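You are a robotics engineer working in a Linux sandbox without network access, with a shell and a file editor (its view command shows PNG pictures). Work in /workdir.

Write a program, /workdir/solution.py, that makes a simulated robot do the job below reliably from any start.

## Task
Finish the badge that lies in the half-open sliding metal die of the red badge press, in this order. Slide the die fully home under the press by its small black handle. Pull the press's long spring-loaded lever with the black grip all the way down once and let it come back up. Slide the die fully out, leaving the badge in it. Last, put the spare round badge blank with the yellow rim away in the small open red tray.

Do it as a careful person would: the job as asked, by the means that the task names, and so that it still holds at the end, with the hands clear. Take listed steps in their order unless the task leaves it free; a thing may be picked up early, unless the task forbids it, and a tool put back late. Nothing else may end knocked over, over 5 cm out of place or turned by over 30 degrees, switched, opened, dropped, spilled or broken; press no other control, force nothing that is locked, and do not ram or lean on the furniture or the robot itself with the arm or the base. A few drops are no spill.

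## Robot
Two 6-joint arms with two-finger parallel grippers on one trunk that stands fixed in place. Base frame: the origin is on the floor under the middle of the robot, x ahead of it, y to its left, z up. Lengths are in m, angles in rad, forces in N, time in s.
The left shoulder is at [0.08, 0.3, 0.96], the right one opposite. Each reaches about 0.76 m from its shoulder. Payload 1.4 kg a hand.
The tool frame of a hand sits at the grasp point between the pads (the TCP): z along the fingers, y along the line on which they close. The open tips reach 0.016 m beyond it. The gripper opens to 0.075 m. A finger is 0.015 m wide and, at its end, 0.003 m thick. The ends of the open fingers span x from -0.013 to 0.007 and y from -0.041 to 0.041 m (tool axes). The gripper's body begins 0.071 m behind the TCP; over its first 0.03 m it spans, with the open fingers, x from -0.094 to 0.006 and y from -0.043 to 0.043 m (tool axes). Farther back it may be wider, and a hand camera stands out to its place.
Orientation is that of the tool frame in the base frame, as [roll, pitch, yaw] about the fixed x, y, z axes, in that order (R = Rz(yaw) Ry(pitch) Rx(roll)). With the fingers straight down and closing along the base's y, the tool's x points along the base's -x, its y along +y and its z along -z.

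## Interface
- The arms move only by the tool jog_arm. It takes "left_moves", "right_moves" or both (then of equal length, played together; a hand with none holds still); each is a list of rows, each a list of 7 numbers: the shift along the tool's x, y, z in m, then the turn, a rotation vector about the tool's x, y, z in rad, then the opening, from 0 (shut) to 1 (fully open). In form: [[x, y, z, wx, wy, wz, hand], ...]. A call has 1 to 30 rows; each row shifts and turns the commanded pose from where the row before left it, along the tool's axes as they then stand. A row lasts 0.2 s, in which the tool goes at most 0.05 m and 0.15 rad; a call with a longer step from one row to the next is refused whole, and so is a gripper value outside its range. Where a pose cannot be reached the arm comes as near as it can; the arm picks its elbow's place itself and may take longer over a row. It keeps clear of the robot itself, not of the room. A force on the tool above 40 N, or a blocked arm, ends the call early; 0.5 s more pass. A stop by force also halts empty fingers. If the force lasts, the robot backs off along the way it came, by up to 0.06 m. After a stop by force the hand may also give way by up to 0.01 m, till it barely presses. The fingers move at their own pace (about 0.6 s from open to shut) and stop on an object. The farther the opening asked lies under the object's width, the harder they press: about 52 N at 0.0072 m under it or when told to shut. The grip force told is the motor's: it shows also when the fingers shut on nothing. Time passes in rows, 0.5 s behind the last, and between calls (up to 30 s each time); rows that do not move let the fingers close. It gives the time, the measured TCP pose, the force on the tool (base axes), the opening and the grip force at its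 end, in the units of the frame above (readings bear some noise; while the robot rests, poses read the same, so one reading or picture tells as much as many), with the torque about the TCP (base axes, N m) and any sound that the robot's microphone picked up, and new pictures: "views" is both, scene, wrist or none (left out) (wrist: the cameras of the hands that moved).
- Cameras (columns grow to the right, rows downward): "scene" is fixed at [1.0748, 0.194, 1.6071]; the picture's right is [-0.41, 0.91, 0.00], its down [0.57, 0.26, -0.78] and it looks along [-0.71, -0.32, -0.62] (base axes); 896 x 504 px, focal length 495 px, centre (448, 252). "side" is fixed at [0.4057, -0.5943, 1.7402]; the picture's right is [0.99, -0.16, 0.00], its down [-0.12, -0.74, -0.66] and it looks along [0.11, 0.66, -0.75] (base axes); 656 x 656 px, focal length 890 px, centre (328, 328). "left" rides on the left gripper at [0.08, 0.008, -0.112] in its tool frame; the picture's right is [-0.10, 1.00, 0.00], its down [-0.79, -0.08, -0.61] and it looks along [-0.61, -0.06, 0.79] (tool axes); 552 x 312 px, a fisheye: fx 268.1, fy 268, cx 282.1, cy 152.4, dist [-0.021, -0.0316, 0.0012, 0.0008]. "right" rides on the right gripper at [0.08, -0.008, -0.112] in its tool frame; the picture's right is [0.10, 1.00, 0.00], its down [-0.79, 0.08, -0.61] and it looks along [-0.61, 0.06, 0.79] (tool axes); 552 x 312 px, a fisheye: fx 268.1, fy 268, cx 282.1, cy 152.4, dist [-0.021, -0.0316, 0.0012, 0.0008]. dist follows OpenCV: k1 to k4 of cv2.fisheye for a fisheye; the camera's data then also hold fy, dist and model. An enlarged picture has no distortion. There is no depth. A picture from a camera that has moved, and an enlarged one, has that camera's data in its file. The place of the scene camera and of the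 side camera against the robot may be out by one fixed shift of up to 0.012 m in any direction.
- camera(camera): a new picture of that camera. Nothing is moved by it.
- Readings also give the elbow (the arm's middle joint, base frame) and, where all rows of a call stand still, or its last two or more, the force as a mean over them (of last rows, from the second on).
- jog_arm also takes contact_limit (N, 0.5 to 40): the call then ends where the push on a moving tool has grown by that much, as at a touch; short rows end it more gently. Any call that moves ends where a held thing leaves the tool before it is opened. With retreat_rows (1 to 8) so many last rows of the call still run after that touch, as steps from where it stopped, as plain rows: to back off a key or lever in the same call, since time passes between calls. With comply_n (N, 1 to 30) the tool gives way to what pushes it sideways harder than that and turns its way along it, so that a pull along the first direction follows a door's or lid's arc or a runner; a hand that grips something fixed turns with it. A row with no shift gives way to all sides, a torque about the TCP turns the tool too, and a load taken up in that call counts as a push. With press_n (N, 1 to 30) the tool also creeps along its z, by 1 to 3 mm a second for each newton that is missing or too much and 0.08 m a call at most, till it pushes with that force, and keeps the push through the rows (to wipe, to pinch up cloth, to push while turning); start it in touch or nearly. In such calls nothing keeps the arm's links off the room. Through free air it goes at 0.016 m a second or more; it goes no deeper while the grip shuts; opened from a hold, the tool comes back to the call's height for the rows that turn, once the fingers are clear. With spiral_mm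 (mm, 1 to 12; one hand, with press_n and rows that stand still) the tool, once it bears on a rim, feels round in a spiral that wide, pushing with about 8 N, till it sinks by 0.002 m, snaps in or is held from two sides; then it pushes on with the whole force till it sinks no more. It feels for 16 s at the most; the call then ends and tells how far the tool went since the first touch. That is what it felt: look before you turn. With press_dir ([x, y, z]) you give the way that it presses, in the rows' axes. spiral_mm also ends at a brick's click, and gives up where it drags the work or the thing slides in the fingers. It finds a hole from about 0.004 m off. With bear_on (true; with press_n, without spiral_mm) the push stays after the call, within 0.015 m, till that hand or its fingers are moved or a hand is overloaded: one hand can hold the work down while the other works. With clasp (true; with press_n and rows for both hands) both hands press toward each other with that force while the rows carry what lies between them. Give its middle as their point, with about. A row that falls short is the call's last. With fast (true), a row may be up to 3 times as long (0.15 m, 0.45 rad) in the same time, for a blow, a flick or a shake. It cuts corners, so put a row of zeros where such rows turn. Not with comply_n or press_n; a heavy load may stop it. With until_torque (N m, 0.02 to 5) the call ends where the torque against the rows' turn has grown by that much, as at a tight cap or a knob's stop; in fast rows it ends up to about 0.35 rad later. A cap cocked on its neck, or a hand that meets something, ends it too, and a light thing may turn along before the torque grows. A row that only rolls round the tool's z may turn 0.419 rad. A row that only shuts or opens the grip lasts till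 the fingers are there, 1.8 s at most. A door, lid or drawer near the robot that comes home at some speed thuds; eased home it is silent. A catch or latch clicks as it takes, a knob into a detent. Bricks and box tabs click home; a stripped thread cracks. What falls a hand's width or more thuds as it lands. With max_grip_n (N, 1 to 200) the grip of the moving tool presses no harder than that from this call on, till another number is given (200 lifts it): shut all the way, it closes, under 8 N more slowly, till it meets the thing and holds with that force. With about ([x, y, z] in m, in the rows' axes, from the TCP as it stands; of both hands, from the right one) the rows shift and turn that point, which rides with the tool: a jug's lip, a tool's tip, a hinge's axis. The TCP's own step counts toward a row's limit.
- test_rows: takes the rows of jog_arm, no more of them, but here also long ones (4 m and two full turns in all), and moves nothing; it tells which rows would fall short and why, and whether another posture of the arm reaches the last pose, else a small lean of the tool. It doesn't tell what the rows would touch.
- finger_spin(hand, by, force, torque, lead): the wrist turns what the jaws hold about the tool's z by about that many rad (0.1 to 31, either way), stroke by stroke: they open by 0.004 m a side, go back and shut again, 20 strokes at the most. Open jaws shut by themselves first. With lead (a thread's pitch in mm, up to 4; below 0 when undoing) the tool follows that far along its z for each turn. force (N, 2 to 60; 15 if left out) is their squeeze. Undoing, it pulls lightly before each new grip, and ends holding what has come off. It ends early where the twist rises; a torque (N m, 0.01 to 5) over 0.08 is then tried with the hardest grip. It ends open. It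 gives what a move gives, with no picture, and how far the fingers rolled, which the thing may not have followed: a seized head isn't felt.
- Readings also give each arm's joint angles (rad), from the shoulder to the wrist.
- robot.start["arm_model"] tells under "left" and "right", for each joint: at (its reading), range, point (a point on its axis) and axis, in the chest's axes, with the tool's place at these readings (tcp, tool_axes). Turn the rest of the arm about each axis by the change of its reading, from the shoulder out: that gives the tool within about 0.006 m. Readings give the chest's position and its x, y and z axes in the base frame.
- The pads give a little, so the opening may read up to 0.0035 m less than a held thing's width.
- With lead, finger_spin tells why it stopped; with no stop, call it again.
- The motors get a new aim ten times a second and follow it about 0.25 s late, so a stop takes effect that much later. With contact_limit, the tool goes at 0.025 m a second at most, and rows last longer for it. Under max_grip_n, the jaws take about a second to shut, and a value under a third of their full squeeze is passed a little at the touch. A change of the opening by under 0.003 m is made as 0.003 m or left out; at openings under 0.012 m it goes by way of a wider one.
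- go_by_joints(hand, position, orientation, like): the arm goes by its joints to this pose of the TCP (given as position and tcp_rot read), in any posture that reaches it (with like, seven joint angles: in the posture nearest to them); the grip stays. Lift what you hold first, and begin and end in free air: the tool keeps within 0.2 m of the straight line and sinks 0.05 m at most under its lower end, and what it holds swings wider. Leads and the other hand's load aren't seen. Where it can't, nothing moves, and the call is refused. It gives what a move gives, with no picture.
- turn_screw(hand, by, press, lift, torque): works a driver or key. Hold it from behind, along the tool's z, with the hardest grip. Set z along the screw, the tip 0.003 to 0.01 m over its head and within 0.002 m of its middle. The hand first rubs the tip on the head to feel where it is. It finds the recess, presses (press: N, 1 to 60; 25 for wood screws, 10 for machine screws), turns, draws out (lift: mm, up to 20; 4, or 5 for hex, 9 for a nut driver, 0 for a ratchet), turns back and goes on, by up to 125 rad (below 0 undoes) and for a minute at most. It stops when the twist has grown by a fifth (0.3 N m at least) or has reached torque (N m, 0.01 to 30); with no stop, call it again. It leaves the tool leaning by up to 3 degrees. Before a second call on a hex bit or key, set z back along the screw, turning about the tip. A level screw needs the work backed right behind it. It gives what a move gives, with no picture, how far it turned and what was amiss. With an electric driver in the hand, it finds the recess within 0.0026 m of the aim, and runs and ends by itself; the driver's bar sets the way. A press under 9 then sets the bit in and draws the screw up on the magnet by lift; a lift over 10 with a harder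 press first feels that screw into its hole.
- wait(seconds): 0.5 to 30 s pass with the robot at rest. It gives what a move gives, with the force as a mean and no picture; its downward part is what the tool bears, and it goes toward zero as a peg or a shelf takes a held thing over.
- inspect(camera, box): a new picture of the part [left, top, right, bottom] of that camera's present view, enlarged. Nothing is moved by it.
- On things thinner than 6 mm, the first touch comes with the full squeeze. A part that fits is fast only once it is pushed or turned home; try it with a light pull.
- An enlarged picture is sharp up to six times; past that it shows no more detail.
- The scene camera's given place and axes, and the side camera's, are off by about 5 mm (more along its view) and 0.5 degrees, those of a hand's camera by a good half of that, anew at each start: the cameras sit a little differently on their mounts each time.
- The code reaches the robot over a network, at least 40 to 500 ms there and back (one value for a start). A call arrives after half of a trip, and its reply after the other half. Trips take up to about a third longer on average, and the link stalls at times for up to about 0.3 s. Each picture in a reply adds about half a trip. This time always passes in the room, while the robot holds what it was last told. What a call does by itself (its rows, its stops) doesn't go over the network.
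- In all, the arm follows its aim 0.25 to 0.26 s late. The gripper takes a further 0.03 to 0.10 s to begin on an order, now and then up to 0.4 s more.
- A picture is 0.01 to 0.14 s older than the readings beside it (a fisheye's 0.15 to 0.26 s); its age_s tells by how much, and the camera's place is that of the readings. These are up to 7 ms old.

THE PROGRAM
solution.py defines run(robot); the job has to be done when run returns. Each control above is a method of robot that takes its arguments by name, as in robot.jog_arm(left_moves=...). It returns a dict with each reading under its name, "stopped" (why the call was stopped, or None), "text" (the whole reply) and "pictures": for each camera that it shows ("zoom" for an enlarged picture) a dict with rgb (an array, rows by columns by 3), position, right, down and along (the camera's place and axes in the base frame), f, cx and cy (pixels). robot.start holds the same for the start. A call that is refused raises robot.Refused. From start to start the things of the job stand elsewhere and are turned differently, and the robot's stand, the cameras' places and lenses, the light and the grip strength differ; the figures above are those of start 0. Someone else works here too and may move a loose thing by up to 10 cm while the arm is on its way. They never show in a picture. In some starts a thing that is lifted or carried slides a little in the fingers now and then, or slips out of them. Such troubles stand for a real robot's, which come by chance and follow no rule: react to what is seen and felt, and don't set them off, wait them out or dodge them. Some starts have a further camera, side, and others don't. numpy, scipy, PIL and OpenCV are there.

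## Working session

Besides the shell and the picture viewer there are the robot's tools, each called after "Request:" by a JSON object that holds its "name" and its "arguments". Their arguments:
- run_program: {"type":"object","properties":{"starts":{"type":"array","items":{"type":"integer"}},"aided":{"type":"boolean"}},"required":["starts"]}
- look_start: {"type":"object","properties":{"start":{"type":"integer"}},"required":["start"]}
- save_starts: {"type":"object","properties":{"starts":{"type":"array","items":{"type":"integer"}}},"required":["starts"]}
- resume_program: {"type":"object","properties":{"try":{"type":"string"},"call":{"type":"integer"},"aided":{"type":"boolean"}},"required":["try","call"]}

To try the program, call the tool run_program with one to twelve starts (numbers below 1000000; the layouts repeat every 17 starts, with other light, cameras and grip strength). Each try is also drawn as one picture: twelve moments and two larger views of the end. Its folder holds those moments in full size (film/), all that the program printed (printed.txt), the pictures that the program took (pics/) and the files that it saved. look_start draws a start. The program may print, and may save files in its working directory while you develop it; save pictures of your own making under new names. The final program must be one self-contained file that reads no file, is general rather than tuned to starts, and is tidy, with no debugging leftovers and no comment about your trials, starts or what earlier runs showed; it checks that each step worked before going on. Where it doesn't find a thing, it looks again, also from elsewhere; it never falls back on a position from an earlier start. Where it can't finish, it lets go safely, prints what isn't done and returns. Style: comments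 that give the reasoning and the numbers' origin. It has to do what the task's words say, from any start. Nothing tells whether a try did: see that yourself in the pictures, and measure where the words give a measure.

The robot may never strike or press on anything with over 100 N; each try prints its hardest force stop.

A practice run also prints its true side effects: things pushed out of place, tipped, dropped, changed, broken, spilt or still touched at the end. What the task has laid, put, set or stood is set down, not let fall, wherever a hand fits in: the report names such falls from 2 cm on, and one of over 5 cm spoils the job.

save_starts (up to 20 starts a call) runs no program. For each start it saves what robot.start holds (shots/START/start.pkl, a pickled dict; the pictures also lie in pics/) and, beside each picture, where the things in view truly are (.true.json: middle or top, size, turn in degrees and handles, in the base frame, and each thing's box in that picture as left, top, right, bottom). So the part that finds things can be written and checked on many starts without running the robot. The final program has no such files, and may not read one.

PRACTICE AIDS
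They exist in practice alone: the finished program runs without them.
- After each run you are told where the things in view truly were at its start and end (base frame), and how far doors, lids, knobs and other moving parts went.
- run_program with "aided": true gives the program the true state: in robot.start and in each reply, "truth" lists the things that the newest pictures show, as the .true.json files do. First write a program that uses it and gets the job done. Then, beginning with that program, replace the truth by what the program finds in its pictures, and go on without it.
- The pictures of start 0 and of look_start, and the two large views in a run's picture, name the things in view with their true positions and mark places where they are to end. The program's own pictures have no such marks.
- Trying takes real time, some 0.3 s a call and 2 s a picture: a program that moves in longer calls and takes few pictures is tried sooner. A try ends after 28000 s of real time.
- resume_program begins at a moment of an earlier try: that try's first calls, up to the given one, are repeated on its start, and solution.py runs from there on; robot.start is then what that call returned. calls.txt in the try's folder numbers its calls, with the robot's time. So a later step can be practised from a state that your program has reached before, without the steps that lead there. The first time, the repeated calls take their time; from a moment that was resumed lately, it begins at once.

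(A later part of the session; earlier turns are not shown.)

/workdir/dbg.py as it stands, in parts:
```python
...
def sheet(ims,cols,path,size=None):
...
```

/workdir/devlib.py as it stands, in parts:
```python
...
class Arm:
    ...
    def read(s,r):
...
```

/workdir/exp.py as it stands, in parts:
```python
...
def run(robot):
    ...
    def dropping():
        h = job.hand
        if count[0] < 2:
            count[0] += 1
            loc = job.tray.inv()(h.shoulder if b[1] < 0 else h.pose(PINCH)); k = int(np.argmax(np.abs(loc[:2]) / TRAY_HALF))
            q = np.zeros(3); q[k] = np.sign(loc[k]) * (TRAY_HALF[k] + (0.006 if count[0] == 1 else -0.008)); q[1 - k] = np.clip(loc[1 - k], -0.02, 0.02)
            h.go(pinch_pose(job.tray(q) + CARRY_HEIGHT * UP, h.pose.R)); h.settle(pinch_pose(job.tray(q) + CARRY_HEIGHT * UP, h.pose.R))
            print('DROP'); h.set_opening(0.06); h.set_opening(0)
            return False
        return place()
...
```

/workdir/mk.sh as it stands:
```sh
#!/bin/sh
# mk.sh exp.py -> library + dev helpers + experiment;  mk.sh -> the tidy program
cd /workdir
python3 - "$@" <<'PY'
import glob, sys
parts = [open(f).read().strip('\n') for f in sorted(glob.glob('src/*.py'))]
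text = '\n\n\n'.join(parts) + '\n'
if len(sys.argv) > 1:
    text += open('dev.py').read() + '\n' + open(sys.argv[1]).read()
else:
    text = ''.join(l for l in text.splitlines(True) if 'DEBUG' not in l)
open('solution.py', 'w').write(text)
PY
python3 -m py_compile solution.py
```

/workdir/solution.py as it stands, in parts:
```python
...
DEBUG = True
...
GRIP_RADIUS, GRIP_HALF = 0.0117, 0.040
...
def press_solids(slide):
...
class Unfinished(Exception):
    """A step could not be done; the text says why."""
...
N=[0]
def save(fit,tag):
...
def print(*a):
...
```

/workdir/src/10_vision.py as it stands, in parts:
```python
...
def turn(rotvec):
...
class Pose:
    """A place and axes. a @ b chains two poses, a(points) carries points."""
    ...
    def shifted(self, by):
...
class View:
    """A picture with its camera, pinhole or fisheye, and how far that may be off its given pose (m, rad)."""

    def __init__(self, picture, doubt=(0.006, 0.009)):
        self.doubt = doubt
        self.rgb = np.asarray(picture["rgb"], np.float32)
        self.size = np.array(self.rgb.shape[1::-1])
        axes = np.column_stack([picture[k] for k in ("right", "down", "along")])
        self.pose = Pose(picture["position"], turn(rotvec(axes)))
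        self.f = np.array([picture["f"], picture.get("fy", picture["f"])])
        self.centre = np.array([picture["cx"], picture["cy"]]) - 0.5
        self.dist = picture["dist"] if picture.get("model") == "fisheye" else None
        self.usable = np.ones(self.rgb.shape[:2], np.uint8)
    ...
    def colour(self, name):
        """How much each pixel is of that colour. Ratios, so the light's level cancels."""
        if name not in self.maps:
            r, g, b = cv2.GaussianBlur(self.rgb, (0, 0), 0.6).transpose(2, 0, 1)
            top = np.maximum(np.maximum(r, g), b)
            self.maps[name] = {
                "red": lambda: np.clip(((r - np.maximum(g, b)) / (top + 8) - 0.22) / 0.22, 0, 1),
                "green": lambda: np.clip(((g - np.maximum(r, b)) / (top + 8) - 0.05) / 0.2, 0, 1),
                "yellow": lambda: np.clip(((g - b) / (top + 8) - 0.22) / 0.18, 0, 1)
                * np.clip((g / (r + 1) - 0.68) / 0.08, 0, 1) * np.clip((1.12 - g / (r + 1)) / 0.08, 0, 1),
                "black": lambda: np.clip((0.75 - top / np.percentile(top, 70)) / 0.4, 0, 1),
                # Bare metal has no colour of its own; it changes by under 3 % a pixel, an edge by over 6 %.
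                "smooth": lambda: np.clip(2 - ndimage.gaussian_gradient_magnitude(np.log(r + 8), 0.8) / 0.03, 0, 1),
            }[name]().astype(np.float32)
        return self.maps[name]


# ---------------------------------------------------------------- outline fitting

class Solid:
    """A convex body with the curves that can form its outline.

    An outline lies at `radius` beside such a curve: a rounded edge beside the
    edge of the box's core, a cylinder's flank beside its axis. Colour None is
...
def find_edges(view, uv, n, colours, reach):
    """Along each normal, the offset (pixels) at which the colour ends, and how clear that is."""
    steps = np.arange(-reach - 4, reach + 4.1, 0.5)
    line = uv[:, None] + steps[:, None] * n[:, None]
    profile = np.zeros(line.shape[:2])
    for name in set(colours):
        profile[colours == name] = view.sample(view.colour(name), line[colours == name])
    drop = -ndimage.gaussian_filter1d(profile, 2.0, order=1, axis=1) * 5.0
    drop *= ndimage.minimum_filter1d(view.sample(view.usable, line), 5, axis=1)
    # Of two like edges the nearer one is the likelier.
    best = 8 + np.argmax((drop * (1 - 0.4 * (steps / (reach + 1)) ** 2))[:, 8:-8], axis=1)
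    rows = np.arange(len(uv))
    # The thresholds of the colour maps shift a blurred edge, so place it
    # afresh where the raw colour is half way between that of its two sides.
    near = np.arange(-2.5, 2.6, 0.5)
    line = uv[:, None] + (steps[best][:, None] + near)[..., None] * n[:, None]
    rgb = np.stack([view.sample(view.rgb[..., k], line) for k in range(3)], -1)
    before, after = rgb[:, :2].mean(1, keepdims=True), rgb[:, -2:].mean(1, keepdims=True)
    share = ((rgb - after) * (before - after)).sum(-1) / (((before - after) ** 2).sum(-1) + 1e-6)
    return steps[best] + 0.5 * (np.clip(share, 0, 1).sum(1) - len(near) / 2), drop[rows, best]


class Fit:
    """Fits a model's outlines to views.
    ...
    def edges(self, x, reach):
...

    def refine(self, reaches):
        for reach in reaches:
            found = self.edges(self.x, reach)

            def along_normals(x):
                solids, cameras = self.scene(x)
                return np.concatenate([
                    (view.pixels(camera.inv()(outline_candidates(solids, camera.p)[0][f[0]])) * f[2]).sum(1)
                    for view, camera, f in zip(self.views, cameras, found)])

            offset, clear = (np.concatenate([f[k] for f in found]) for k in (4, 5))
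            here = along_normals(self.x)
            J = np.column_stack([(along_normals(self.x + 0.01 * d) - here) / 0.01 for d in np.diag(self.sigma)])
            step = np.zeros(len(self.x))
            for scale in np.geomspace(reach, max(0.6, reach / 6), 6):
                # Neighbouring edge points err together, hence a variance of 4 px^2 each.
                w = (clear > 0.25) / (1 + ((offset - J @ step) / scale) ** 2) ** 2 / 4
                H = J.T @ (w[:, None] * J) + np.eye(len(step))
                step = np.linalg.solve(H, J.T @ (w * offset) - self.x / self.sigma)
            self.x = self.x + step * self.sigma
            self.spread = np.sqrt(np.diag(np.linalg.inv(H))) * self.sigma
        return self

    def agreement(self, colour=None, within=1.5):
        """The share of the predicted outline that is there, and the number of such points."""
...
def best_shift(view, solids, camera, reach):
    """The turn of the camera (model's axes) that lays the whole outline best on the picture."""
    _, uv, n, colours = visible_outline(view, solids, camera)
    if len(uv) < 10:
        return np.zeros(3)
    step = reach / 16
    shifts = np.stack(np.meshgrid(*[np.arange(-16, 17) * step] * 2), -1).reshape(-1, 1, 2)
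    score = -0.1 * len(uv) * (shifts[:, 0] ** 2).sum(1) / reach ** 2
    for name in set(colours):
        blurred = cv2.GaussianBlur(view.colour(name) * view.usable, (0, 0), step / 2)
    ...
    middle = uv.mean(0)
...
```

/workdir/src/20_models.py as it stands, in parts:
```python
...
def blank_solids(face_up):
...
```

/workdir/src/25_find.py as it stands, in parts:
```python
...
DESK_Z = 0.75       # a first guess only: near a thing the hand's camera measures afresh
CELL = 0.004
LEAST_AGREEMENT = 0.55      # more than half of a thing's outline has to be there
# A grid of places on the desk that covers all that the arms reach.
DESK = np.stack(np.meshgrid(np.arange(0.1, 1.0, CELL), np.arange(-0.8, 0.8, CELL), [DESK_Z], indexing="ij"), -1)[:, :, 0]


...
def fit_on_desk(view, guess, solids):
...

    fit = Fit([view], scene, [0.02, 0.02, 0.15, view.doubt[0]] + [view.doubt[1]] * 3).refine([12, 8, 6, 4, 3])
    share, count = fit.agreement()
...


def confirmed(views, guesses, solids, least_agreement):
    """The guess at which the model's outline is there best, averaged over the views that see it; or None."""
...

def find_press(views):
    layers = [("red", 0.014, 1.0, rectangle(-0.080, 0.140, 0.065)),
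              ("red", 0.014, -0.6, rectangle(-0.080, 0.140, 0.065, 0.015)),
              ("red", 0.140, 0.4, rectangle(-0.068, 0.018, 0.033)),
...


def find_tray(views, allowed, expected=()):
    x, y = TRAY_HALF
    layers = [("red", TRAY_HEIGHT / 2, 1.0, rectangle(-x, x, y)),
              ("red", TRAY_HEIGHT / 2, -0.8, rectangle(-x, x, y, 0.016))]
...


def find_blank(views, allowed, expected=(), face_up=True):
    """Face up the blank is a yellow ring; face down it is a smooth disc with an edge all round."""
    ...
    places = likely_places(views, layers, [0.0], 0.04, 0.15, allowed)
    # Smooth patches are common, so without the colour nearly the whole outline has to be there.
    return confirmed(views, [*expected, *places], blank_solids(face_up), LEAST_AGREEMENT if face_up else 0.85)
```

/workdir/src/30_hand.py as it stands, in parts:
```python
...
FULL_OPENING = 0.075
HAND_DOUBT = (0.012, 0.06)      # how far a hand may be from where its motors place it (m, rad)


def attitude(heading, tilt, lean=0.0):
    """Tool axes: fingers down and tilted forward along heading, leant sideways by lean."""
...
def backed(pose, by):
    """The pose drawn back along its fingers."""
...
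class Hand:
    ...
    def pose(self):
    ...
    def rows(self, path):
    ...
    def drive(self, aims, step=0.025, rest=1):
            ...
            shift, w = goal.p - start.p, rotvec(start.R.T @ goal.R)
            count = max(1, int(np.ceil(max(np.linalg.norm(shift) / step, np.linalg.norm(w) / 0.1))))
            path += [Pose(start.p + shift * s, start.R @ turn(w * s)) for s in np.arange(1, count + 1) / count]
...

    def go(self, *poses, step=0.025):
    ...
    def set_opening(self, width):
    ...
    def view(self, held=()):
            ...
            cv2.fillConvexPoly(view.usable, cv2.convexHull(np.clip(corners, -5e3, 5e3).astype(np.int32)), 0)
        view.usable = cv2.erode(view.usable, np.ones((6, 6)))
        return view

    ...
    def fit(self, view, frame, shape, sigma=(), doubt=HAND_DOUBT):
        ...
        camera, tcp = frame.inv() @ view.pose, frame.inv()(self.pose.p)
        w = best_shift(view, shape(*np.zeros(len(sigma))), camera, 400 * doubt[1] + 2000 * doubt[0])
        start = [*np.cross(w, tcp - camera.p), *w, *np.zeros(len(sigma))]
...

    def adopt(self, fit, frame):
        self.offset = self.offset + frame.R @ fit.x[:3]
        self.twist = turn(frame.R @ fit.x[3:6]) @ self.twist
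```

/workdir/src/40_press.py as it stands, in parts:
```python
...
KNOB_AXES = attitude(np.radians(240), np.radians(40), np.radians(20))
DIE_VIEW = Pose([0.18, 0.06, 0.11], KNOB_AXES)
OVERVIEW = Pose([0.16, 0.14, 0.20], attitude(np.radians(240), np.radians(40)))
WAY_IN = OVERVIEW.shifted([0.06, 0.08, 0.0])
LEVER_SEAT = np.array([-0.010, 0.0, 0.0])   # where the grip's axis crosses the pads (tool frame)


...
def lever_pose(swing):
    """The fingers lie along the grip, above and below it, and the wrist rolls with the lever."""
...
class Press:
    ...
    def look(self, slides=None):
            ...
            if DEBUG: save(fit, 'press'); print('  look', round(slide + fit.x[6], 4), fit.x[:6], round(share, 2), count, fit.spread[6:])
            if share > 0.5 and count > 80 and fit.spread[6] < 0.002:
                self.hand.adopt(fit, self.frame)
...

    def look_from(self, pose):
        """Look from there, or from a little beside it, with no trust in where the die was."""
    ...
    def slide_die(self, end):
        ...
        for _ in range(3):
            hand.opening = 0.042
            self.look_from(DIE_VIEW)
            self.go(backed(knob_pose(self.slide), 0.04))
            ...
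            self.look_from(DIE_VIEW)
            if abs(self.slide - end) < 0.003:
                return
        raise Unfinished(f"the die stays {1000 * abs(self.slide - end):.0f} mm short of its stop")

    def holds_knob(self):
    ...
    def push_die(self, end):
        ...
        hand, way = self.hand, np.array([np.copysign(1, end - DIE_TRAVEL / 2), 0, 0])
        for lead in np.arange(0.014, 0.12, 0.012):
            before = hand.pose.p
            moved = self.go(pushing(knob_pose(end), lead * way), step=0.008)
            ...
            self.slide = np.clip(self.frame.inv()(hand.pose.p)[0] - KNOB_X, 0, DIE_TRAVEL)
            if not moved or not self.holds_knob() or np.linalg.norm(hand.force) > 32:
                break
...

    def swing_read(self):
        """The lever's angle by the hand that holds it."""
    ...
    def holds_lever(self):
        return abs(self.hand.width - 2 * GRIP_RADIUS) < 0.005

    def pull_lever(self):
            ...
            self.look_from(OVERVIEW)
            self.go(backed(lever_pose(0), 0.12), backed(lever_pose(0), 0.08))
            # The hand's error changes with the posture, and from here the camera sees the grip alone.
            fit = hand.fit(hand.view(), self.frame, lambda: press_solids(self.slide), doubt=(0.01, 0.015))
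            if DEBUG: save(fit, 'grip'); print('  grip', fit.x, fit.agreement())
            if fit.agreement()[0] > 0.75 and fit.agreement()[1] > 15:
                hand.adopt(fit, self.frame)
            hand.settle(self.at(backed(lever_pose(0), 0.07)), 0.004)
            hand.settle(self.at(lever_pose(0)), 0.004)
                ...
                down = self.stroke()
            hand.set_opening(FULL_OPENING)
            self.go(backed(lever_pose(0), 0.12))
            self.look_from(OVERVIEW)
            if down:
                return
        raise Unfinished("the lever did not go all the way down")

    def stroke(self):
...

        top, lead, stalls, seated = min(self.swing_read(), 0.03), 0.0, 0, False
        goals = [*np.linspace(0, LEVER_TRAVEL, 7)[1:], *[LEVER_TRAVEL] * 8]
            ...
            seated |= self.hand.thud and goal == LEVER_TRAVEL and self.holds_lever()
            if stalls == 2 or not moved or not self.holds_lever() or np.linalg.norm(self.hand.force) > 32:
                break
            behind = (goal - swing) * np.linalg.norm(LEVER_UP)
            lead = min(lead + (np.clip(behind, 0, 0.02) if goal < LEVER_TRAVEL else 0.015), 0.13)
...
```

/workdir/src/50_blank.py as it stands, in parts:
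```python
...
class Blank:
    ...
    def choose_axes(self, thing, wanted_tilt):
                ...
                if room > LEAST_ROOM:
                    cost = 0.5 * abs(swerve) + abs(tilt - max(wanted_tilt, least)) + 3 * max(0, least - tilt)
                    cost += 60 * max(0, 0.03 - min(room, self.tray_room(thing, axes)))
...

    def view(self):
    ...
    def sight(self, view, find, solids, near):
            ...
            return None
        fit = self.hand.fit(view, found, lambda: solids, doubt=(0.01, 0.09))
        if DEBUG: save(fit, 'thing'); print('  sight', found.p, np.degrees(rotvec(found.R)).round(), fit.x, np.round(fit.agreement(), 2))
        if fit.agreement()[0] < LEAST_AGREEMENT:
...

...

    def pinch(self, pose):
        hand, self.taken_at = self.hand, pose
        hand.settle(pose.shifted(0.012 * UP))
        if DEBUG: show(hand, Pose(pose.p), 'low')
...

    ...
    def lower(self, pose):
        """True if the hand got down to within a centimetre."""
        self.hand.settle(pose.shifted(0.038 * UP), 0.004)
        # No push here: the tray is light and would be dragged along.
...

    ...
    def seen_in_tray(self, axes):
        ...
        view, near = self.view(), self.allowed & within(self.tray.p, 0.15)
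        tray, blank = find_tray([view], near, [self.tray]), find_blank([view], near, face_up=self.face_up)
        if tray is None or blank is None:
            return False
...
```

View /tmp/a.png

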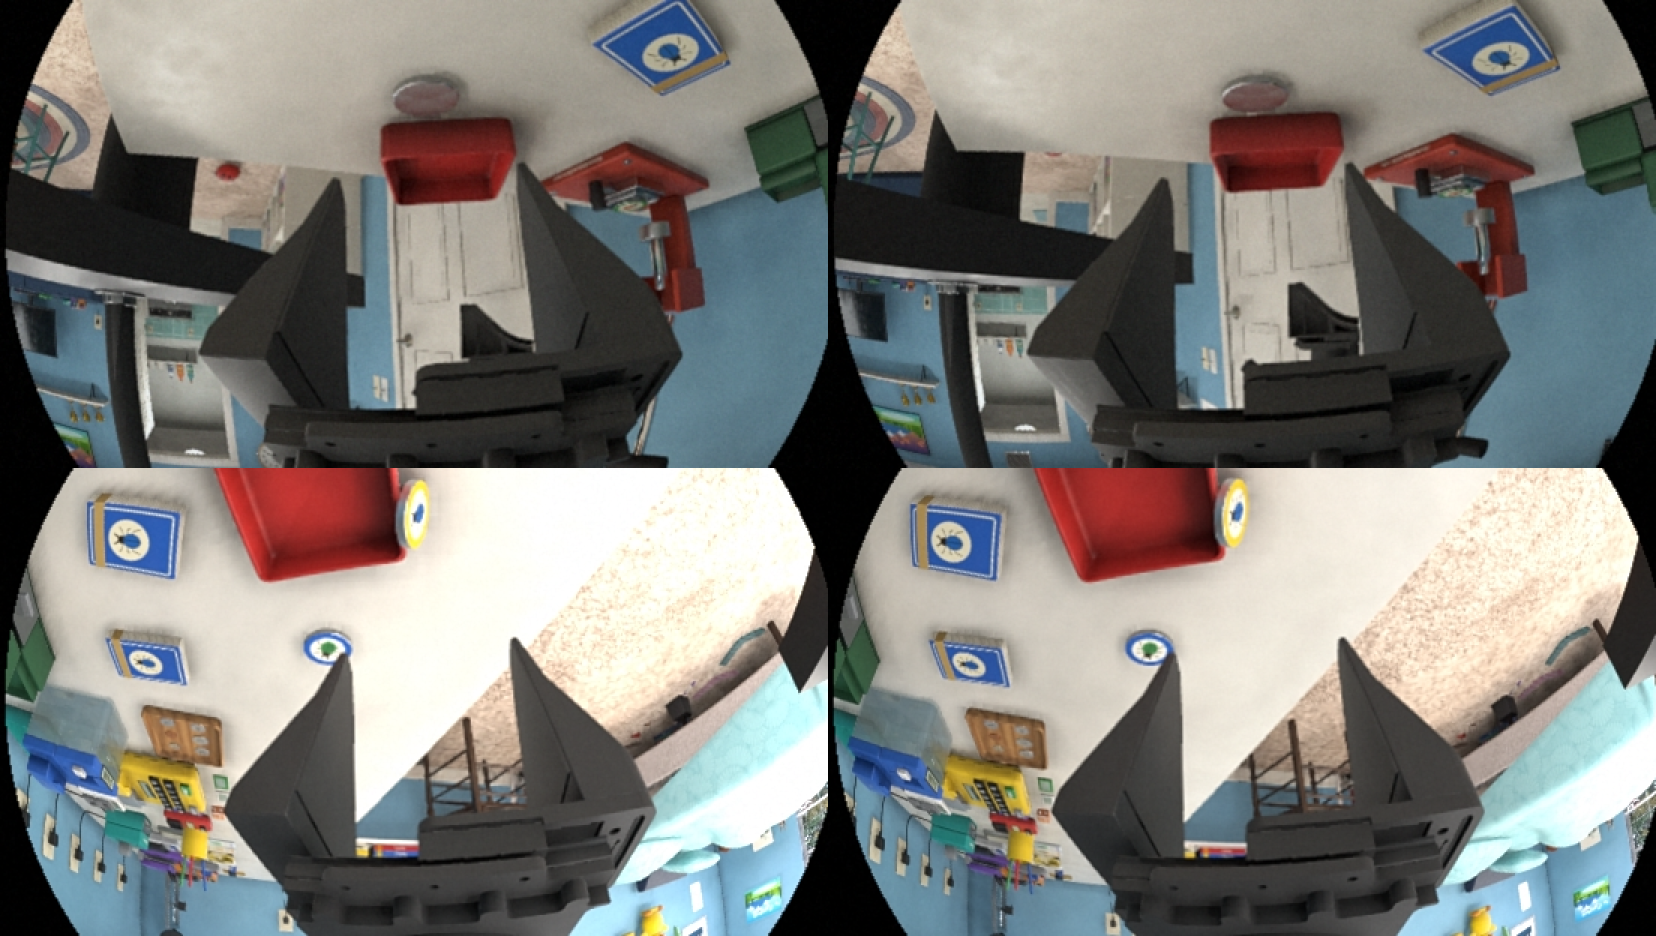

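```bash
cd /workdir; python3 - <<'E'
p='src/25_find.py'; s=open(p).read()
old='''    # Smooth patches are common, so without the colour nearly the whole outline has to be there.
    return confirmed(views, [*expected, *places], blank_solids(face_up), LEAST_AGREEMENT if face_up else 0.85)
'''
new='''    solids = blank_solids(face_up)
    if face_up:
        return confirmed(views, [*expected, *places], solids, LEAST_AGREEMENT)
    # Smooth patches are common, so away from where it is expected nearly the whole outline has to be there.
    return confirmed(views, expected, solids, LEAST_AGREEMENT) or confirmed(views, places, solids, 0.85)
'''
assert old in s
s=s.replace(old,new); open(p,'w').write(s)
p='src/50_blank.py'; s=open(p).read()
old='''        tray, blank = find_tray([view], near, [self.tray]), find_blank([view], near, face_up=self.face_up)
'''
new='''        tray, blank = find_tray([view], near, [self.tray]), find_blank([view], near, [self.tray], self.face_up)
'''
assert old in s
s=s.replace(old,new); open(p,'w').write(s)
E
sed -i 's/if count\[0\] < 2:/if count[0] < 1:/' exp.py; ./mk.sh exp.py
```

```text
(no output)
```

Request:
{"name": "run_program", "arguments": {"starts": [67], "aided": true}}

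```text
start 67: the program ran to its end; ended at 73 s after 61 calls; force stops 0; side effects: badge press lever was not taken as far as it goes; picture: runs/021_start67/film.png
truly, at the start (base frame, m): badge die middle [0.622, -0.141, 0.773], slid to 0.05 (shut 0.0, open 0.085); badge press lever middle [0.624, -0.144, 1.045], turned to -0.0 degrees (shut 0.0, open 60.0); badge blank middle [0.391, 0.132, 0.753], turned -65.0 degrees; badge tin middle [0.443, -0.008, 0.765], turned 75.0 degrees; badge blank middle [0.547, 0.307, 0.753], turned -45.0 degrees; badge blank middle [0.626, -0.145, 0.784], turned -45.0 degrees; press ram middle [0.661, -0.18, 0.828], slid to 0.0 (shut -0.001, open 0.022); half deck middle [0.611, 0.116, 0.756], turned -139.0 degrees; half deck middle [0.717, 0.222, 0.756], turned -131.0 degrees; night drawer middle [0.553, 0.182, 0.489], slid to 0.0 (shut 0.0, open 0.27)
truly, at the end (base frame, m): badge die middle [0.622, -0.141, 0.773], slid to 0.05 (shut 0.0, open 0.085); badge press lever middle [0.624, -0.144, 1.045], turned to -0.0 degrees (shut 0.0, open 60.0); badge blank middle [0.45, -0.013, 0.757], turned -7.0 degrees; badge tin middle [0.443, -0.009, 0.765], turned 75.0 degrees; badge blank middle [0.547, 0.307, 0.753], turned -45.0 degrees; badge blank middle [0.626, -0.145, 0.784], turned -45.0 degrees; press ram middle [0.661, -0.18, 0.828], slid to 0.0 (shut -0.001, open 0.022); half deck middle [0.611, 0.116, 0.756], turned -139.0 degrees; half deck middle [0.717, 0.222, 0.756], turned -131.0 degrees; night drawer middle [0.553, 0.182, 0.489], slid to 0.0 (shut 0.0, open 0.27)
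truly, parts that move: badge die slides from 0 (shut) to 85 (open) mm: 50 at the start, 50 to 50 on the way, 50 at the end; badge press lever turns from 0 (shut) to 60 (open) degrees: -0 at the start, -0 to -0 on the way, -0 at the end; press ram slides from -1 (shut) to 22 (open) mm: 0 at the start, 0 to 0 on the way, 0 at the end; night drawer slides from 0 (shut) to 270 (open) mm: 0 at the start, 0 to 0 on the way, 0 at the end; card shuffler run button slides from 0 (shut) to 3 (open) mm: -0 at the start, -0 to -0 on the way, -0 at the end; shuffler drawer slides from 0 (shut) to 105 (open) mm: 0 at the start, 0 to 0 on the way, 0 at the end; card shuffler battery cover turns from 0 (shut) to 110 (open) degrees: -0 at the start, -0 to -0 on the way, -0 at the end
Done: blank
```

```bash
cd /workdir; ./mk.sh; wc solution.py; awk 'length>120{print FILENAME": "FNR": "length}' solution.py; python3 -m pyflakes solution.py 2>&1 | head; python3 -m pycodestyle --max-line-length=120 solution.py 2>&1 | head; grep -n -i -E 'debug|truth|trial|start [0-9]|open\(|pickle' solution.py; python3 - <<'E'
import ast,re,collections
src=open('/workdir/solution.py').read()
t=ast.parse(src)
names=set()
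for n in ast.walk(t):
    if isinstance(n,(ast.FunctionDef,ast.ClassDef)): names.add(n.name)
    if isinstance(n,ast.Name) and isinstance(n.ctx,ast.Store): names.add(n.id)
    if isinstance(n,ast.Attribute) and isinstance(n.ctx,ast.Store): names.add(n.attr)
    if isinstance(n,ast.arg): names.add(n.arg)
for n in sorted(names):
    if len(re.findall(r'\b'+n+r'\b',src))<2: print('unused',n)
E
sed -n 1,30p solution.py
```

```text
 1115  6814 55298 solution.py
solution.py: 395: 121
python3.13: No module named pyflakes
python3.13: No module named pycodestyle
539:    guess of the truth: the reading with the error that the hand's camera last showed."""
unused __call__
unused __matmul__
"""Finish the badge in the badge press, then put the spare blank in the red tray.

The fixed cameras tell roughly where the things are. The arms' own readings are
up to a centimetre and some degrees off, so before every grasp the hand's camera
fits the thing's outline and so measures where the hand is against it. Each step
is checked by picture or by feel and is tried again if it did not take.
"""
from functools import partial

import cv2
import numpy as np
from scipy import ndimage
from scipy.spatial import ConvexHull
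from scipy.spatial.transform import Rotation


# ---------------------------------------------------------------- geometry

UP = np.array([0.0, 0.0, 1.0])


def unit(v):
    v = np.asarray(v, float)
    return v / (np.linalg.norm(v, axis=-1, keepdims=True) + 1e-12)


def turn(rotvec):
    return Rotation.from_rotvec(rotvec).as_matrix()
```

```bash
cd /workdir; grep -h -E '^  grip' runs/01[5-7]_start*/log.txt | cut -c1-150; grep -n 'agreement(' src/*.py | grep -v DEBUG | cut -c1-140; grep -A3 -h 'swing' runs/016_start73/log.txt | tail -12 | cut -c1-200
```

```text
  grip [ 0.0001 -0.0038 -0.0033 -0.001   0.     -0.0025] ((0.9583333333333334), 23)
  grip [ 0.0053  0.008   0.0062 -0.0003  0.0001  0.0015] ((0.96), 24)
  grip [ 0.0018  0.0014  0.0019 -0.0022  0.     -0.0028] ((1.0), 24)
  grip [ 0.0031  0.0023 -0.0008  0.001   0.0001  0.0026] ((1.0), 24)
  grip [0.0025 0.0009 0.0002 0.0016 0.     0.0028] ((0.96), 24)
  grip [ 0.0036  0.0055  0.0035 -0.0007  0.     -0.0001] ((1.0), 24)
  grip [ 0.0004 -0.0002  0.003  -0.0024 -0.     -0.0028] ((0.96), 24)
  grip [ 0.0067  0.0117  0.0076 -0.0007  0.0002  0.0015] ((1.0), 23)
  grip [ 0.0023  0.0063  0.0077 -0.0024 -0.     -0.0021] ((0.8846153846153846), 23)
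  grip [0.0084 0.007  0.0055 0.0004 0.0001 0.0028] ((0.9565217391304348), 22)
  grip [-0.0023 -0.0031 -0.0021  0.0009 -0.      0.0005] ((0.9230769230769231), 24)
  grip [-0.0023 -0.0096 -0.0082  0.002   0.      0.0013] ((1.0), 21)
src/10_vision.py:276:    def agreement(self, colour=None, within=1.5):
src/25_find.py:72:    share, count = fit.agreement()
src/30_hand.py:126:        self.calibrated = fit.refine([12, 9, 6, 4, 3, 3]).agreement()[0] > 0.7
src/40_press.py:53:            share, count = fit.agreement()
src/40_press.py:131:            if fit.agreement()[0] > 0.75 and fit.agreement()[1] > 15:
src/50_blank.py:136:        if fit.agreement()[0] < LEAST_AGREEMENT:
pull       t 51.4 tcp [163.4  -2.7 178. ] lag [-0.1 -2.7 20.7] [-2.8 -0.4  0.4] F [1.3 2.4 4.3] w 0.0233 
     swing 55.9 lead 0.018 [ 0.0808 -0.4874 -0.08  ] [0.262, 0.768, 0.0, 2.075, -1.199, 1.009, -1.503]
  !! 52.6 heard: thud
pull       t 52.6 tcp [164.3  -2.9 174.7] lag [-0.4 -2.9 32.4] [-5.1  0.6  0.4] F [2.4 8.1 6.5] w 0.0233 
     swing 56.9 lead 0.033 [ 0.2368 -0.5571  0.14  ] [0.264, 0.784, 0.0, 2.073, -1.215, 1.011, -1.52]
pull       t 53.8 tcp [163.9  -3.6 173.4] lag [-2.  -3.6 46. ] [-7.6  1.8  0.3] F [ 4.1 11.   6.7] w 0.0233 
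     swing 57.4 lead 0.048 [-0.0172 -0.6436  0.02  ] [0.262, 0.796, 0.0, 2.07, -1.229, 1.009, -1.539]
pull       t 55.0 tcp [163.7  -4.2 172.9] lag [-3.4 -4.2 60.5] [-10.3   3.6   0.9] F [ 5.9 17.2 11.3] w 0.0233 
     swing 57.6 lead 0.063 [ 0.2018 -0.6069  0.24  ] [0.26, 0.812, 0.0, 2.063, -1.248, 0.998, -1.569]
  look 0.0 [-0.0094 -0.0054 -0.0052 -0.0004  0.002  -0.0062] 0.96 255 [0.0008]
Done: pull the lever
  look -0.0 [ 0.0031 -0.0025 -0.001  -0.0112 -0.0116  0.0033] 0.85 257 [0.0009]
```

```bash
cd /workdir; rm -rf src_v2; cp -r src src_v2; python3 - <<'E'
def edit(p, pairs):
    s=open(p).read()
    for a,b in pairs:
        assert s.count(a)==1,(p,a,s.count(a))
        s=s.replace(a,b)
    open(p,'w').write(s)

edit('src/10_vision.py',[
('''    """A picture with its camera, pinhole or fisheye, and how far that may be off its given pose (m, rad)."""

    def __init__(self, picture, doubt=(0.006, 0.009)):
''','''    """A picture with its camera, pinhole or fisheye, and how far that may be off its given pose."""

    def __init__(self, picture, doubt=FIXED_DOUBT):
'''),
('''UP = np.array([0.0, 0.0, 1.0])
''','''UP = np.array([0.0, 0.0, 1.0])
# How far a camera may be from where it is said to be (m, rad), by the robot's data sheet.
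FIXED_DOUBT = (0.006, 0.009)
HAND_DOUBT = (0.012, 0.06)      # on a hand it errs as the arm's motors do
'''),
('''        """How much each pixel is of that colour. Ratios, so the light's level cancels."""
''','''        """How much each pixel is of that colour, from 0 to 1.

        These are ratios, so the light's level cancels. Each ramp lies between
        what the paint reads and what a neutral surface reads under a colour cast.
        """
'''),
('''    def refine(self, reaches):
        for reach in reaches:
''','''    def refine(self, reaches):
        """Seek the edges within each reach (pixels) in turn, and solve with far-off ones weighted down."""
        for reach in reaches:
'''),
('''                w = (clear > 0.25) /''','''                w = (clear > CLEAR_EDGE) /'''),
('''    def agreement(self, colour=None, within=1.5):
        """The share of the predicted outline that is there, and the number of such points."""
        found = self.edges(self.x, 3)
        good = np.concatenate([((np.abs(f[4]) < within) & (f[5] > 0.25))[(f[3] == colour) | (colour is None)]
                               for f in found])
''','''    def agreement(self):
        """The share of the predicted outline that is there to a blur's width (1.5 pixels), and its count of points."""
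        good = np.concatenate([(np.abs(offset) < 1.5) & (clear > CLEAR_EDGE)
                               for *_, offset, clear in self.edges(self.x, 3)])
'''),
('''# ---------------------------------------------------------------- outline fitting

class Solid:''','''# ---------------------------------------------------------------- outline fitting

CLEAR_EDGE = 0.25       # a quarter of the full step from a colour to its absence; grain stays well under it


class Solid:'''),
('''    drop = -ndimage.gaussian_filter1d(profile, 2.0, order=1, axis=1) * 5.0
''','''    # The factor makes a sharp step from 1 to 0 read as 1.
    drop = -ndimage.gaussian_filter1d(profile, 2.0, order=1, axis=1) * 5.0
'''),
('''    score = -0.1 * len(uv) * (shifts[:, 0] ** 2).sum(1) / reach ** 2
''','''    # A slight cost for far shifts decides between like matches.
    score = -0.1 * len(uv) * (shifts[:, 0] ** 2).sum(1) / reach ** 2
'''),
])

edit('src/25_find.py',[
('''DESK = np.stack(np.meshgrid(np.arange(0.1, 1.0, CELL), np.arange(-0.8, 0.8, CELL), [DESK_Z], indexing="ij"), -1)[:, :, 0]
''','''DESK = np.stack(np.broadcast_arrays(*np.ogrid[0.1:1.0:CELL, -0.8:0.8:CELL], DESK_Z), -1)
'''),
('''CELL = 0.004
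''','''CELL = 0.004        # finer than the blank's 6 mm rim
'''),
('''    fit = Fit([view], scene, [0.02, 0.02, 0.15, view''','''    # A match on the flat pattern is good to about 2 cm and one step of its turn.
    fit = Fit([view], scene, [0.02, 0.02, 0.15, view'''),
('''def find_press(views):
''','''def find_press(views):
    """From above: the red plate with no red round it, the red head, the badge in the die and the black grip."""
'''),
('''def find_tray(views, allowed, expected=()):
''','''def find_tray(views, allowed, expected=()):
    """From above: a red rectangle with no red round it."""
'''),
])

edit('src/30_hand.py',[
('''HAND_DOUBT = (0.012, 0.06)      # how far a hand may be from where its motors place it (m, rad)
''',''),
('''            count = max(1, int(np.ceil(max(''','''            # A row may turn 0.15 rad and a call have 30 rows.
            count = max(1, int(np.ceil(max('''),
('''        view.usable = cv2.erode(view.usable, np.ones((6, 6)))
''','''        # The hand's blurred edge reaches some 3 pixels farther.
        view.usable = cv2.erode(view.usable, np.ones((6, 6)))
'''),
('''        w = best_shift(view, shape(''','''        # In pixels, with f = 268: the doubt in the turn, half as much again, and that in the place from 0.13 m.
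        w = best_shift(view, shape('''),
('''    def adopt(self, fit, frame):
''','''    def adopt(self, fit, frame):
        """From now on correct the readings by what that fit has shown."""
'''),
])

edit('src/40_press.py',[
('''DIE_VIEW = Pose([0.18, 0.06, 0.11], KNOB_AXES)
OVERVIEW = Pose([0.16, 0.14, 0.20], attitude(np.radians(240), np.radians(40)))
WAY_IN = OVERVIEW.shifted([0.06, 0.08, 0.0])
LEVER_SEAT = np.array([-0.010, 0.0, 0.0])   # where the grip's axis crosses the pads (tool frame)
''','''DIE_VIEW = Pose([0.18, 0.06, 0.11], KNOB_AXES)      # the die's whole run is in sight
OVERVIEW = Pose([0.16, 0.14, 0.20], attitude(np.radians(240), np.radians(40)))      # the press's whole body is
WAY_IN = OVERVIEW.shifted([0.06, 0.08, 0.0])        # from here the way to the resting place is free
LEVER_SEAT = np.array([-0.010, 0.0, 0.0])           # where the grip's axis crosses the pads (tool frame)
MOST_FORCE = 32                                     # over the 25 N that a slide or lever takes, under the robot's 40
'''),
('''            if share > 0.5 and count > 80''','''            # Enough outline has to be there to fix the hand, and enough of the die's to fix that to 2 mm.
            if share > 0.5 and count > 80'''),
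('''            hand.opening = 0.042
''','''            # The knob's thickness, with a good centimetre of room on either side.
            hand.opening = 0.042
'''),
('''            if abs(self.slide - end) < 0.003:
''','''            # From here the camera places the die to about a millimetre; allow three times that.
            if abs(self.slide - end) < 0.003:
'''),
('''        for lead in np.arange(0.014, 0.12, 0.012):
''','''        # Each round pushes 2.5 N harder, up to about 25 N.
        for lead in np.arange(0.014, 0.12, 0.012):
'''),
('''not self.holds_knob() or np.linalg.norm(hand.force) > 32:''','''not self.holds_knob() or np.linalg.norm(hand.force) > MOST_FORCE:'''),
('''not self.holds_lever() or np.linalg.norm(self.hand.force) > 32:''','''not self.holds_lever() or np.linalg.norm(self.hand.force) > MOST_FORCE:'''),
('''        return abs(self.hand.width - 2 * GRIP_RADIUS) < 0.005
''','''        # The pads give by up to 3.5 mm.
        return abs(self.hand.width - 2 * GRIP_RADIUS) < 0.005

    def sees_lever_up(self):
        """From in front of the raised grip the camera sees it alone, and measures the hand in this posture."""
        self.go(backed(lever_pose(0), 0.08))
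        fit = self.hand.fit(self.hand.view(), self.frame, lambda: press_solids(self.slide), doubt=(0.01, 0.015))
        if DEBUG: save(fit, 'grip'); print('  grip', fit.x, fit.agreement())
        share, count = fit.agreement()
        # The grip has only some 25 points of outline, so most of them have to be there.
        seen = share > 0.75 and count > 15
        if seen:
            self.hand.adopt(fit, self.frame)
        return seen
'''),
('''            self.go(backed(lever_pose(0), 0.12), backed(lever_pose(0), 0.08))
            # The hand's error changes with the posture, and from here the camera sees the grip alone.
            fit = hand.fit(hand.view(), self.frame, lambda: press_solids(self.slide), doubt=(0.01, 0.015))
            if DEBUG: save(fit, 'grip'); print('  grip', fit.x, fit.agreement())
            if fit.agreement()[0] > 0.75 and fit.agreement()[1] > 15:
                hand.adopt(fit, self.frame)
''','''            self.go(backed(lever_pose(0), 0.12))
            self.sees_lever_up()
'''),
('''            hand.set_opening(FULL_OPENING)
            self.go(backed(lever_pose(0), 0.12))
            self.look_from(OVERVIEW)
            if down:
                return
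''','''            # The arm trails by some degrees on the way up; the spring does that last bit.
            led_up = self.holds_lever() and self.swing_read() < np.radians(10)
            if DEBUG: print('  led up', led_up, np.degrees(self.swing_read()))
            hand.set_opening(FULL_OPENING)
            up = self.sees_lever_up() or led_up
            self.go(backed(lever_pose(0), 0.12))
            self.look_from(OVERVIEW)
            if down and not up:
                raise Unfinished("the lever did not come back up")
            if down:
                return
'''),
('''        top, lead, stalls, seated = min(''','''        # Gripping may already have drawn the lever down a little, so only 0.03 rad is put down to the reading.
        top, lead, stalls, seated = min('''),
('''            behind = (goal - swing)''','''            # On the way the lead grows by what the hand trails, at the end by 3 N a time, to 26 N at most.
            behind = (goal - swing)'''),
])

edit('src/50_blank.py',[
('''                    cost = 0.5 * abs(swerve)''','''                    # Costs are in radians of tilt: 1 cm of missing room weighs as much as 0.6 rad.
                    cost = 0.5 * abs(swerve)'''),
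('''        fit = self.hand.fit(view, found, lambda: solids, doubt=(0.01, 0.09))
''','''        # Reaching far out, the hand may be turned from its reading by the data sheet's full 5 degrees.
        fit = self.hand.fit(view, found, lambda: solids, doubt=(0.01, 0.09))
'''),
('''    def pinch(self, pose):
''','''    def pinch(self, pose):
        """Shut the fingers across the blank and lift it; True if it came along."""
'''),
('''        """True if the hand got down to within a centimetre."""
''','''        """Line up just over the wall's height, then go down; True if the hand got to within a centimetre."""
'''),
])
E
./mk.sh; awk 'length>120{print FILENAME": "FNR": "length}' solution.py
python3 - <<'E'
import numpy as np
import solution as S
old=np.stack(np.meshgrid(np.arange(0.1,1.0,S.CELL),np.arange(-0.8,0.8,S.CELL),[S.DESK_Z],indexing="ij"),-1)[:,:,0]
print(old.shape,S.DESK.shape,np.abs(old-S.DESK).max())
E
: > exp.py; ./mk.sh exp.py
```

```text
(225, 400, 3) (225, 400, 3) 1.3322676295501878e-15
```

Request:
{"name": "run_program", "arguments": {"starts": [74], "aided": true}}

```text
start 74: the program ran to its end; ended at 149 s after 91 calls; force stops 0; side effects: none; picture: runs/022_start74/film.png
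truly, at the start (base frame, m): badge die middle [0.657, -0.176, 0.773], slid to 0.05 (shut 0.0, open 0.085); badge press lever middle [0.66, -0.179, 1.045], turned to -0.0 degrees (shut 0.0, open 60.0); badge blank middle [0.414, 0.1, 0.753], turned -89.0 degrees; badge tin middle [0.595, 0.013, 0.765], turned 128.0 degrees; badge blank middle [0.658, 0.261, 0.753], turned -45.0 degrees; badge blank middle [0.661, -0.18, 0.784], turned -45.0 degrees; press ram middle [0.697, -0.216, 0.828], slid to 0.0 (shut -0.001, open 0.022); half deck middle [0.722, 0.07, 0.756], turned -139.0 degrees
truly, at the end (base frame, m): badge die middle [0.632, -0.151, 0.773], slid to 0.085 (shut 0.0, open 0.085); badge press lever middle [0.66, -0.179, 1.045], turned to -0.0 degrees (shut 0.0, open 60.0); badge blank middle [0.595, 0.014, 0.757], turned -86.0 degrees; badge tin middle [0.595, 0.013, 0.765], turned 128.0 degrees; badge blank middle [0.658, 0.261, 0.753], turned -45.0 degrees; badge blank middle [0.636, -0.156, 0.784], turned -45.0 degrees; press ram middle [0.697, -0.216, 0.828], slid to 0.0 (shut -0.001, open 0.022); half deck middle [0.722, 0.07, 0.756], turned -139.0 degrees
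truly, parts that move: badge die slides from 0 (shut) to 85 (open) mm: 50 at the start, -0 to 85 on the way, 85 at the end; badge press lever turns from 0 (shut) to 60 (open) degrees: -0 at the start, -0 to 57.2 on the way, -0 at the end; press ram slides from -1 (shut) to 22 (open) mm: 0 at the start, 0 to 19.1 on the way, 0 at the end; card shuffler run button slides from 0 (shut) to 3 (open) mm: -0 at the start, -0 to -0 on the way, -0 at the end; shuffler drawer slides from 0 (shut) to 105 (open) mm: 0 at the start, 0 to 0 on the way, 0 at the end; card shuffler battery cover turns from 0 (shut) to 110 (open) degrees: -0 at the start, -0 to -0 on the way, -0 at the end; night drawer slides from 0 (shut) to 270 (open) mm: 0 at the start, 0 to 0 on the way, 0 at the end; counting coin bank zero button slides from 0 (shut) to 3 (open) mm: -0 at the start, -0 to -0 on the way, -0 at the end
Done: slide the die home
Done: pull the lever
Done: slide the die out
Done: put the blank in the tray
```

```bash
cd /workdir; grep -v cand runs/022_start74/log.txt | cut -c1-170 | tail -75; ./mk.sh; md5sum solution.py
```

```text
  ## truth badge tin [0.595 0.013 0.765] 128.0
found the press [ 0.6976 -0.2173  0.75  ] 135.16349237053873
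  mount right [ 0.0034 -0.0016 -0.0023 -0.0006  0.002   0.0009] ((0.875), 70)
  look 0.0496 [-0.0027  0.002  -0.0011  0.0196 -0.0131 -0.0291] 0.95 290 [0.0008]
  look 0.0501 [-0.0008  0.0003  0.0004 -0.0082  0.0129 -0.0079] 0.87 270 [0.0007]
  look 0.05 [ 0.0028 -0.0018 -0.0003  0.0039 -0.0046  0.006 ] 0.87 263 [0.0007]
at knob    t 19.1 tcp [113.1   0.   44.2] lag [-0.1 -1.9  5.1] [-0.5  0.3  0. ] F [1.1 0.6 1.6] w 0.042 
gripped    t 20.8 tcp [114.3  -1.9  44.6] lag [ 1.1 -3.8  5.5] [-1.8 -0.7 -1.1] F [-0.3  1.3  2.7] w 0.0201 
push       t 23.4 tcp [63.2 -0.8 45.1] lag [13.2 -0.8  0.1] [-1.6 -4.  -0.8] F [5.2 8.8 2.4] w 0.0192 
push       t 24.9 tcp [62.1 -0.6 44.8] lag [24.1 -0.6 -0.2] [-0.8 -5.7 -0.1] F [ 7.8 10.4  3.8] w 0.0192 
  look -0.0001 [ 0.0025 -0.0019 -0.0016 -0.005  -0.0041 -0.0021] 0.82 206 [0.0007]
off        t 30.5 tcp [87.9 19.7 69.1] lag [-0.6  1.5 -8.4] [ 0.8 -0.1  0.3] F [-2.8 -4.2 -1.1] w 0.0299 
  look 0.0002 [-0.0052  0.0033  0.0012  0.0036  0.0089 -0.0042] 0.82 253 [0.0008]
Done: slide the die home
  look 0.0 [ 0.0016  0.0001 -0.0009  0.0076 -0.0101  0.0064] 0.94 264 [0.0008]
  grip [-0.0013 -0.004  -0.0005  0.0001 -0.     -0.0002] ((0.88), 22)
gripped    t 47.8 tcp [ 65.4   0.5 321.2] lag [0.8 3.4 2.7] [-0.3 -0.   0.3] F [1.8 3.5 1.3] w 0.0233 
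pull       t 49.6 tcp [ 88.9   0.1 307.2] lag [-2.4  0.1  2.5] [-0.1 -0.8  0.3] F [-4.  -2.3  1.7] w 0.0233 
     swing 8.6 lead 0.0 [ 0.1548 -0.2833  0.17  ] [0.094, 0.463, 0.0, 1.791, -0.716, 0.843, -0.63]
pull       t 51.6 tcp [113.   -0.3 286.2] lag [-3.  -0.3  4.3] [-0.6 -0.2 -0. ] F [-3.3 -3.7  1.7] w 0.0233 
     swing 18.6 lead 0.003 [ 0.254  -0.1846  0.23  ] [0.148, 0.45, 0.0, 1.929, -0.841, 0.894, -0.81]
pull       t 53.6 tcp [131.   -0.3 264.3] lag [-4.2 -0.3  8. ] [-0.5 -0.7 -0.3] F [-2.2 -2.5  2.5] w 0.0233 
     swing 27.5 lead 0.005 [ 0.2326 -0.2623  0.15  ] [0.195, 0.468, 0.0, 2.028, -0.951, 0.946, -0.974]
pull       t 55.6 tcp [146.2  -0.4 237.8] lag [-4.4 -0.4 12.1] [-1.2 -0.5 -0.3] F [-0.1 -0.6  4.1] w 0.0233 
     swing 37.1 lead 0.009 [ 0.197  -0.3541  0.1   ] [0.232, 0.531, 0.0, 2.107, -1.093, 0.981, -1.143]
pull       t 57.6 tcp [156.5  -0.4 208.8] lag [-3.6 -0.4 16.1] [-1.9 -0.2 -0. ] F [-2.1  1.8  4.1] w 0.0233 
     swing 46.7 lead 0.013 [ 0.2182 -0.3471  0.15  ] [0.258, 0.628, 0.0, 2.15, -1.234, 1.002, -1.318]
pull       t 59.6 tcp [162.2  -0.2 179.1] lag [-1.  -0.2 20.2] [-2.7  0.2  0.7] F [0.2 3.5 6. ] w 0.0233 
     swing 56.2 lead 0.016 [ 0.4088 -0.4679  0.15  ] [0.271, 0.754, 0.0, 2.157, -1.372, 1.009, -1.487]
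  !! 61.0 heard: thud
pull       t 61.0 tcp [162.2  -0.2 177.9] lag [-2.3 -0.2 34. ] [-5.1  0.8  0.4] F [1.5 7.4 8.3] w 0.0233 
     swing 56.6 lead 0.031 [ 0.4578 -0.6448  0.25  ] [0.272, 0.764, 0.0, 2.155, -1.384, 1.012, -1.499]
pull       t 62.4 tcp [161.8  -0.4 177.1] lag [-3.9 -0.4 48.1] [-7.6  2.7  0.2] F [ 4.  10.6  8.6] w 0.0235 
     swing 56.9 lead 0.046 [ 0.2669 -0.6372  0.26  ] [0.272, 0.778, 0.0, 2.152, -1.403, 1.014, -1.527]
  led up True -0.5030294155100739
  grip [ 0.0015 -0.0025 -0.0006  0.0004  0.0001  0.0011] ((1.0), 24)
  look -0.0002 [-0.0018  0.0069  0.0018 -0.0014 -0.0023 -0.0084] 0.94 257 [0.0008]
Done: pull the lever
  look 0.0004 [-0.0003 -0.0003  0.0008 -0.0095  0.0126  0.0026] 0.81 249 [0.0008]
  look -0.0002 [ 0.0034 -0.0024 -0.0008  0.0043 -0.0104  0.0028] 0.85 231 [0.0006]
at knob    t 86.9 tcp [64.  -1.7 45.7] lag [ 1.3 -1.2  5.5] [-0.1  0.4 -0. ] F [4.3 5.5 1.2] w 0.042 
gripped    t 88.7 tcp [64.4 -2.9 46.6] lag [ 1.7 -2.3  6.4] [-0.9 -0.3 -0.5] F [3.3 6.4 3.4] w 0.0189 
push       t 92.3 tcp [152.8  -5.5  47. ] lag [-10.2  -5.5   2. ] [-2.7 -0.1 -2. ] F [-4.  -4.4 -0.4] w 0.0184 
push       t 93.7 tcp [154.8  -5.6  47.2] lag [-20.2  -5.6   2.2] [-3.3  1.  -2.8] F [-6.6 -3.9 -1.7] w 0.0182 
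  look 0.085 [-0.0048  0.0031 -0.0006  0.0016  0.0081 -0.0065] 0.81 224 [0.0008]
off        t 99.6 tcp [170.3  19.6  72.1] lag [-2.8  0.1 -6.6] [0.6 0.1 0.5] F [-1.3 -5.4 -1.3] w 0.0303 
  look 0.0852 [ 0.0028 -0.001   0.0005 -0.0042  0.0034  0.0053] 0.88 267 [0.0007]
Done: slide the die out
found the tray [0.592  0.0244 0.75  ] 127.43013155801432
found the blank [0.4078 0.1077 0.75  ] -0.04813887470330077
  axes left cost 0.02 room inf tilt 30.0 heading -28.0
  axes left cost 0.0 room 0.051 tilt 10.0 heading -30.0
  axes left cost 0.0 room 0.068 tilt 30.0 heading -30.0
above      t 114.0 tcp [-58.2  32.8 119.2] lag [-1.4 -0.5 -2. ] [0.1 0.8 0.2] F [ 2.5  0.  -0.4] w 0.0639 
  mount left [-0.0035  0.0002  0.0009 -0.0014 -0.0005  0.0007] ((0.8292682926829268), 68)
  sight [0.4142 0.1017 0.75  ] [ 0.  0. -0.] [ 0.0004  0.0006  0.0022  0.008  -0.0164  0.0045] [  1. 112.]
  tray now [0.6061 0.0249 0.75  ] room 0.07072360472342794
above      t 116.6 tcp [-32.   19.6  65.3] lag [-3.2  2.8  0.4] [0.5 0.2 0.3] F [-2.6  0.6  0.7] w 0.0639 
  sight [0.4147 0.101  0.75  ] [ 0.  0. -0.] [ 0.0004  0.0001 -0.0005  0.0015 -0.0077  0.0011] [  1. 112.]
  tray now [0.6061 0.0249 0.75  ] room 0.06983854112391448
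above      t 118.9 tcp [-17.7  11.6  40.5] lag [-1.8  2.3  1.6] [0.5 0.3 0.2] F [-2.7  1.9  0.9] w 0.0639 
  sight [0.4144 0.101  0.75  ] [ 0.  0. -0.] [ 0.0001 -0.     -0.0004 -0.0017 -0.0013 -0.    ] [  1. 112.]
  tray now [0.6061 0.0249 0.75  ] room 0.07000212909079774
low        t 121.4 tcp [-0.4  1.1 12.6] lag [-2.2  3.4  2.1] [0.5 0.4 0.3] F [-3.4  1.8  1.9] w 0.0639 
touch      t 124.6 tcp [ 0.5 -0.2 -0.4] lag [-1.3  2.1  7.7] [0.4 0.  0.2] F [-5.4  2.6  6.1] w 0.0639 
closed     t 126.5 tcp [ 5.6 -2.7 -0. ] lag [ 3.8 -0.4  8.1] [-0.2 -1.1  0.2] F [-2.2  1.4  3.2] w 0.0418 
lifted     t 128.9 tcp [-2.7  2.2 39.6] lag [-2.7  2.2 -6.4] [0.6 0.7 0. ] F [ 1.9 -0.6 -2.4] w 0.0418 
  axes left cost 0.05 room inf tilt 35.0 heading -28.0
carry      t 132.2 tcp [-5.   1.4 68.1] lag [ 1.1 -1.8  5.1] [-0.3 -0.4 -0.2] F [-8.1  2.8 -0.2] w 0.0418 
  ## truth badge blank [0.602 0.022 0.803] -86.0
  sight [0.6002 0.0145 0.75  ] [  0.   0. 129.] [ 0.0006 -0.0009 -0.0014 -0.0154 -0.0032  0.0131] [ 0.81 25.  ]
down       t 137.7 tcp [-0.6 -0.7  1.6] lag [1.9 0.7 7.8] [-0.  -0.6  0.3] F [-2.1  0.7  2.2] w 0.0418 
  ## truth badge blank [0.595 0.014 0.757] -86.0
  in tray [0.0071 0.0001 0.    ]
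Done: put the blank in the tray
eb8157b522c4f89a7fc8f79d4c9a1320  solution.py
```

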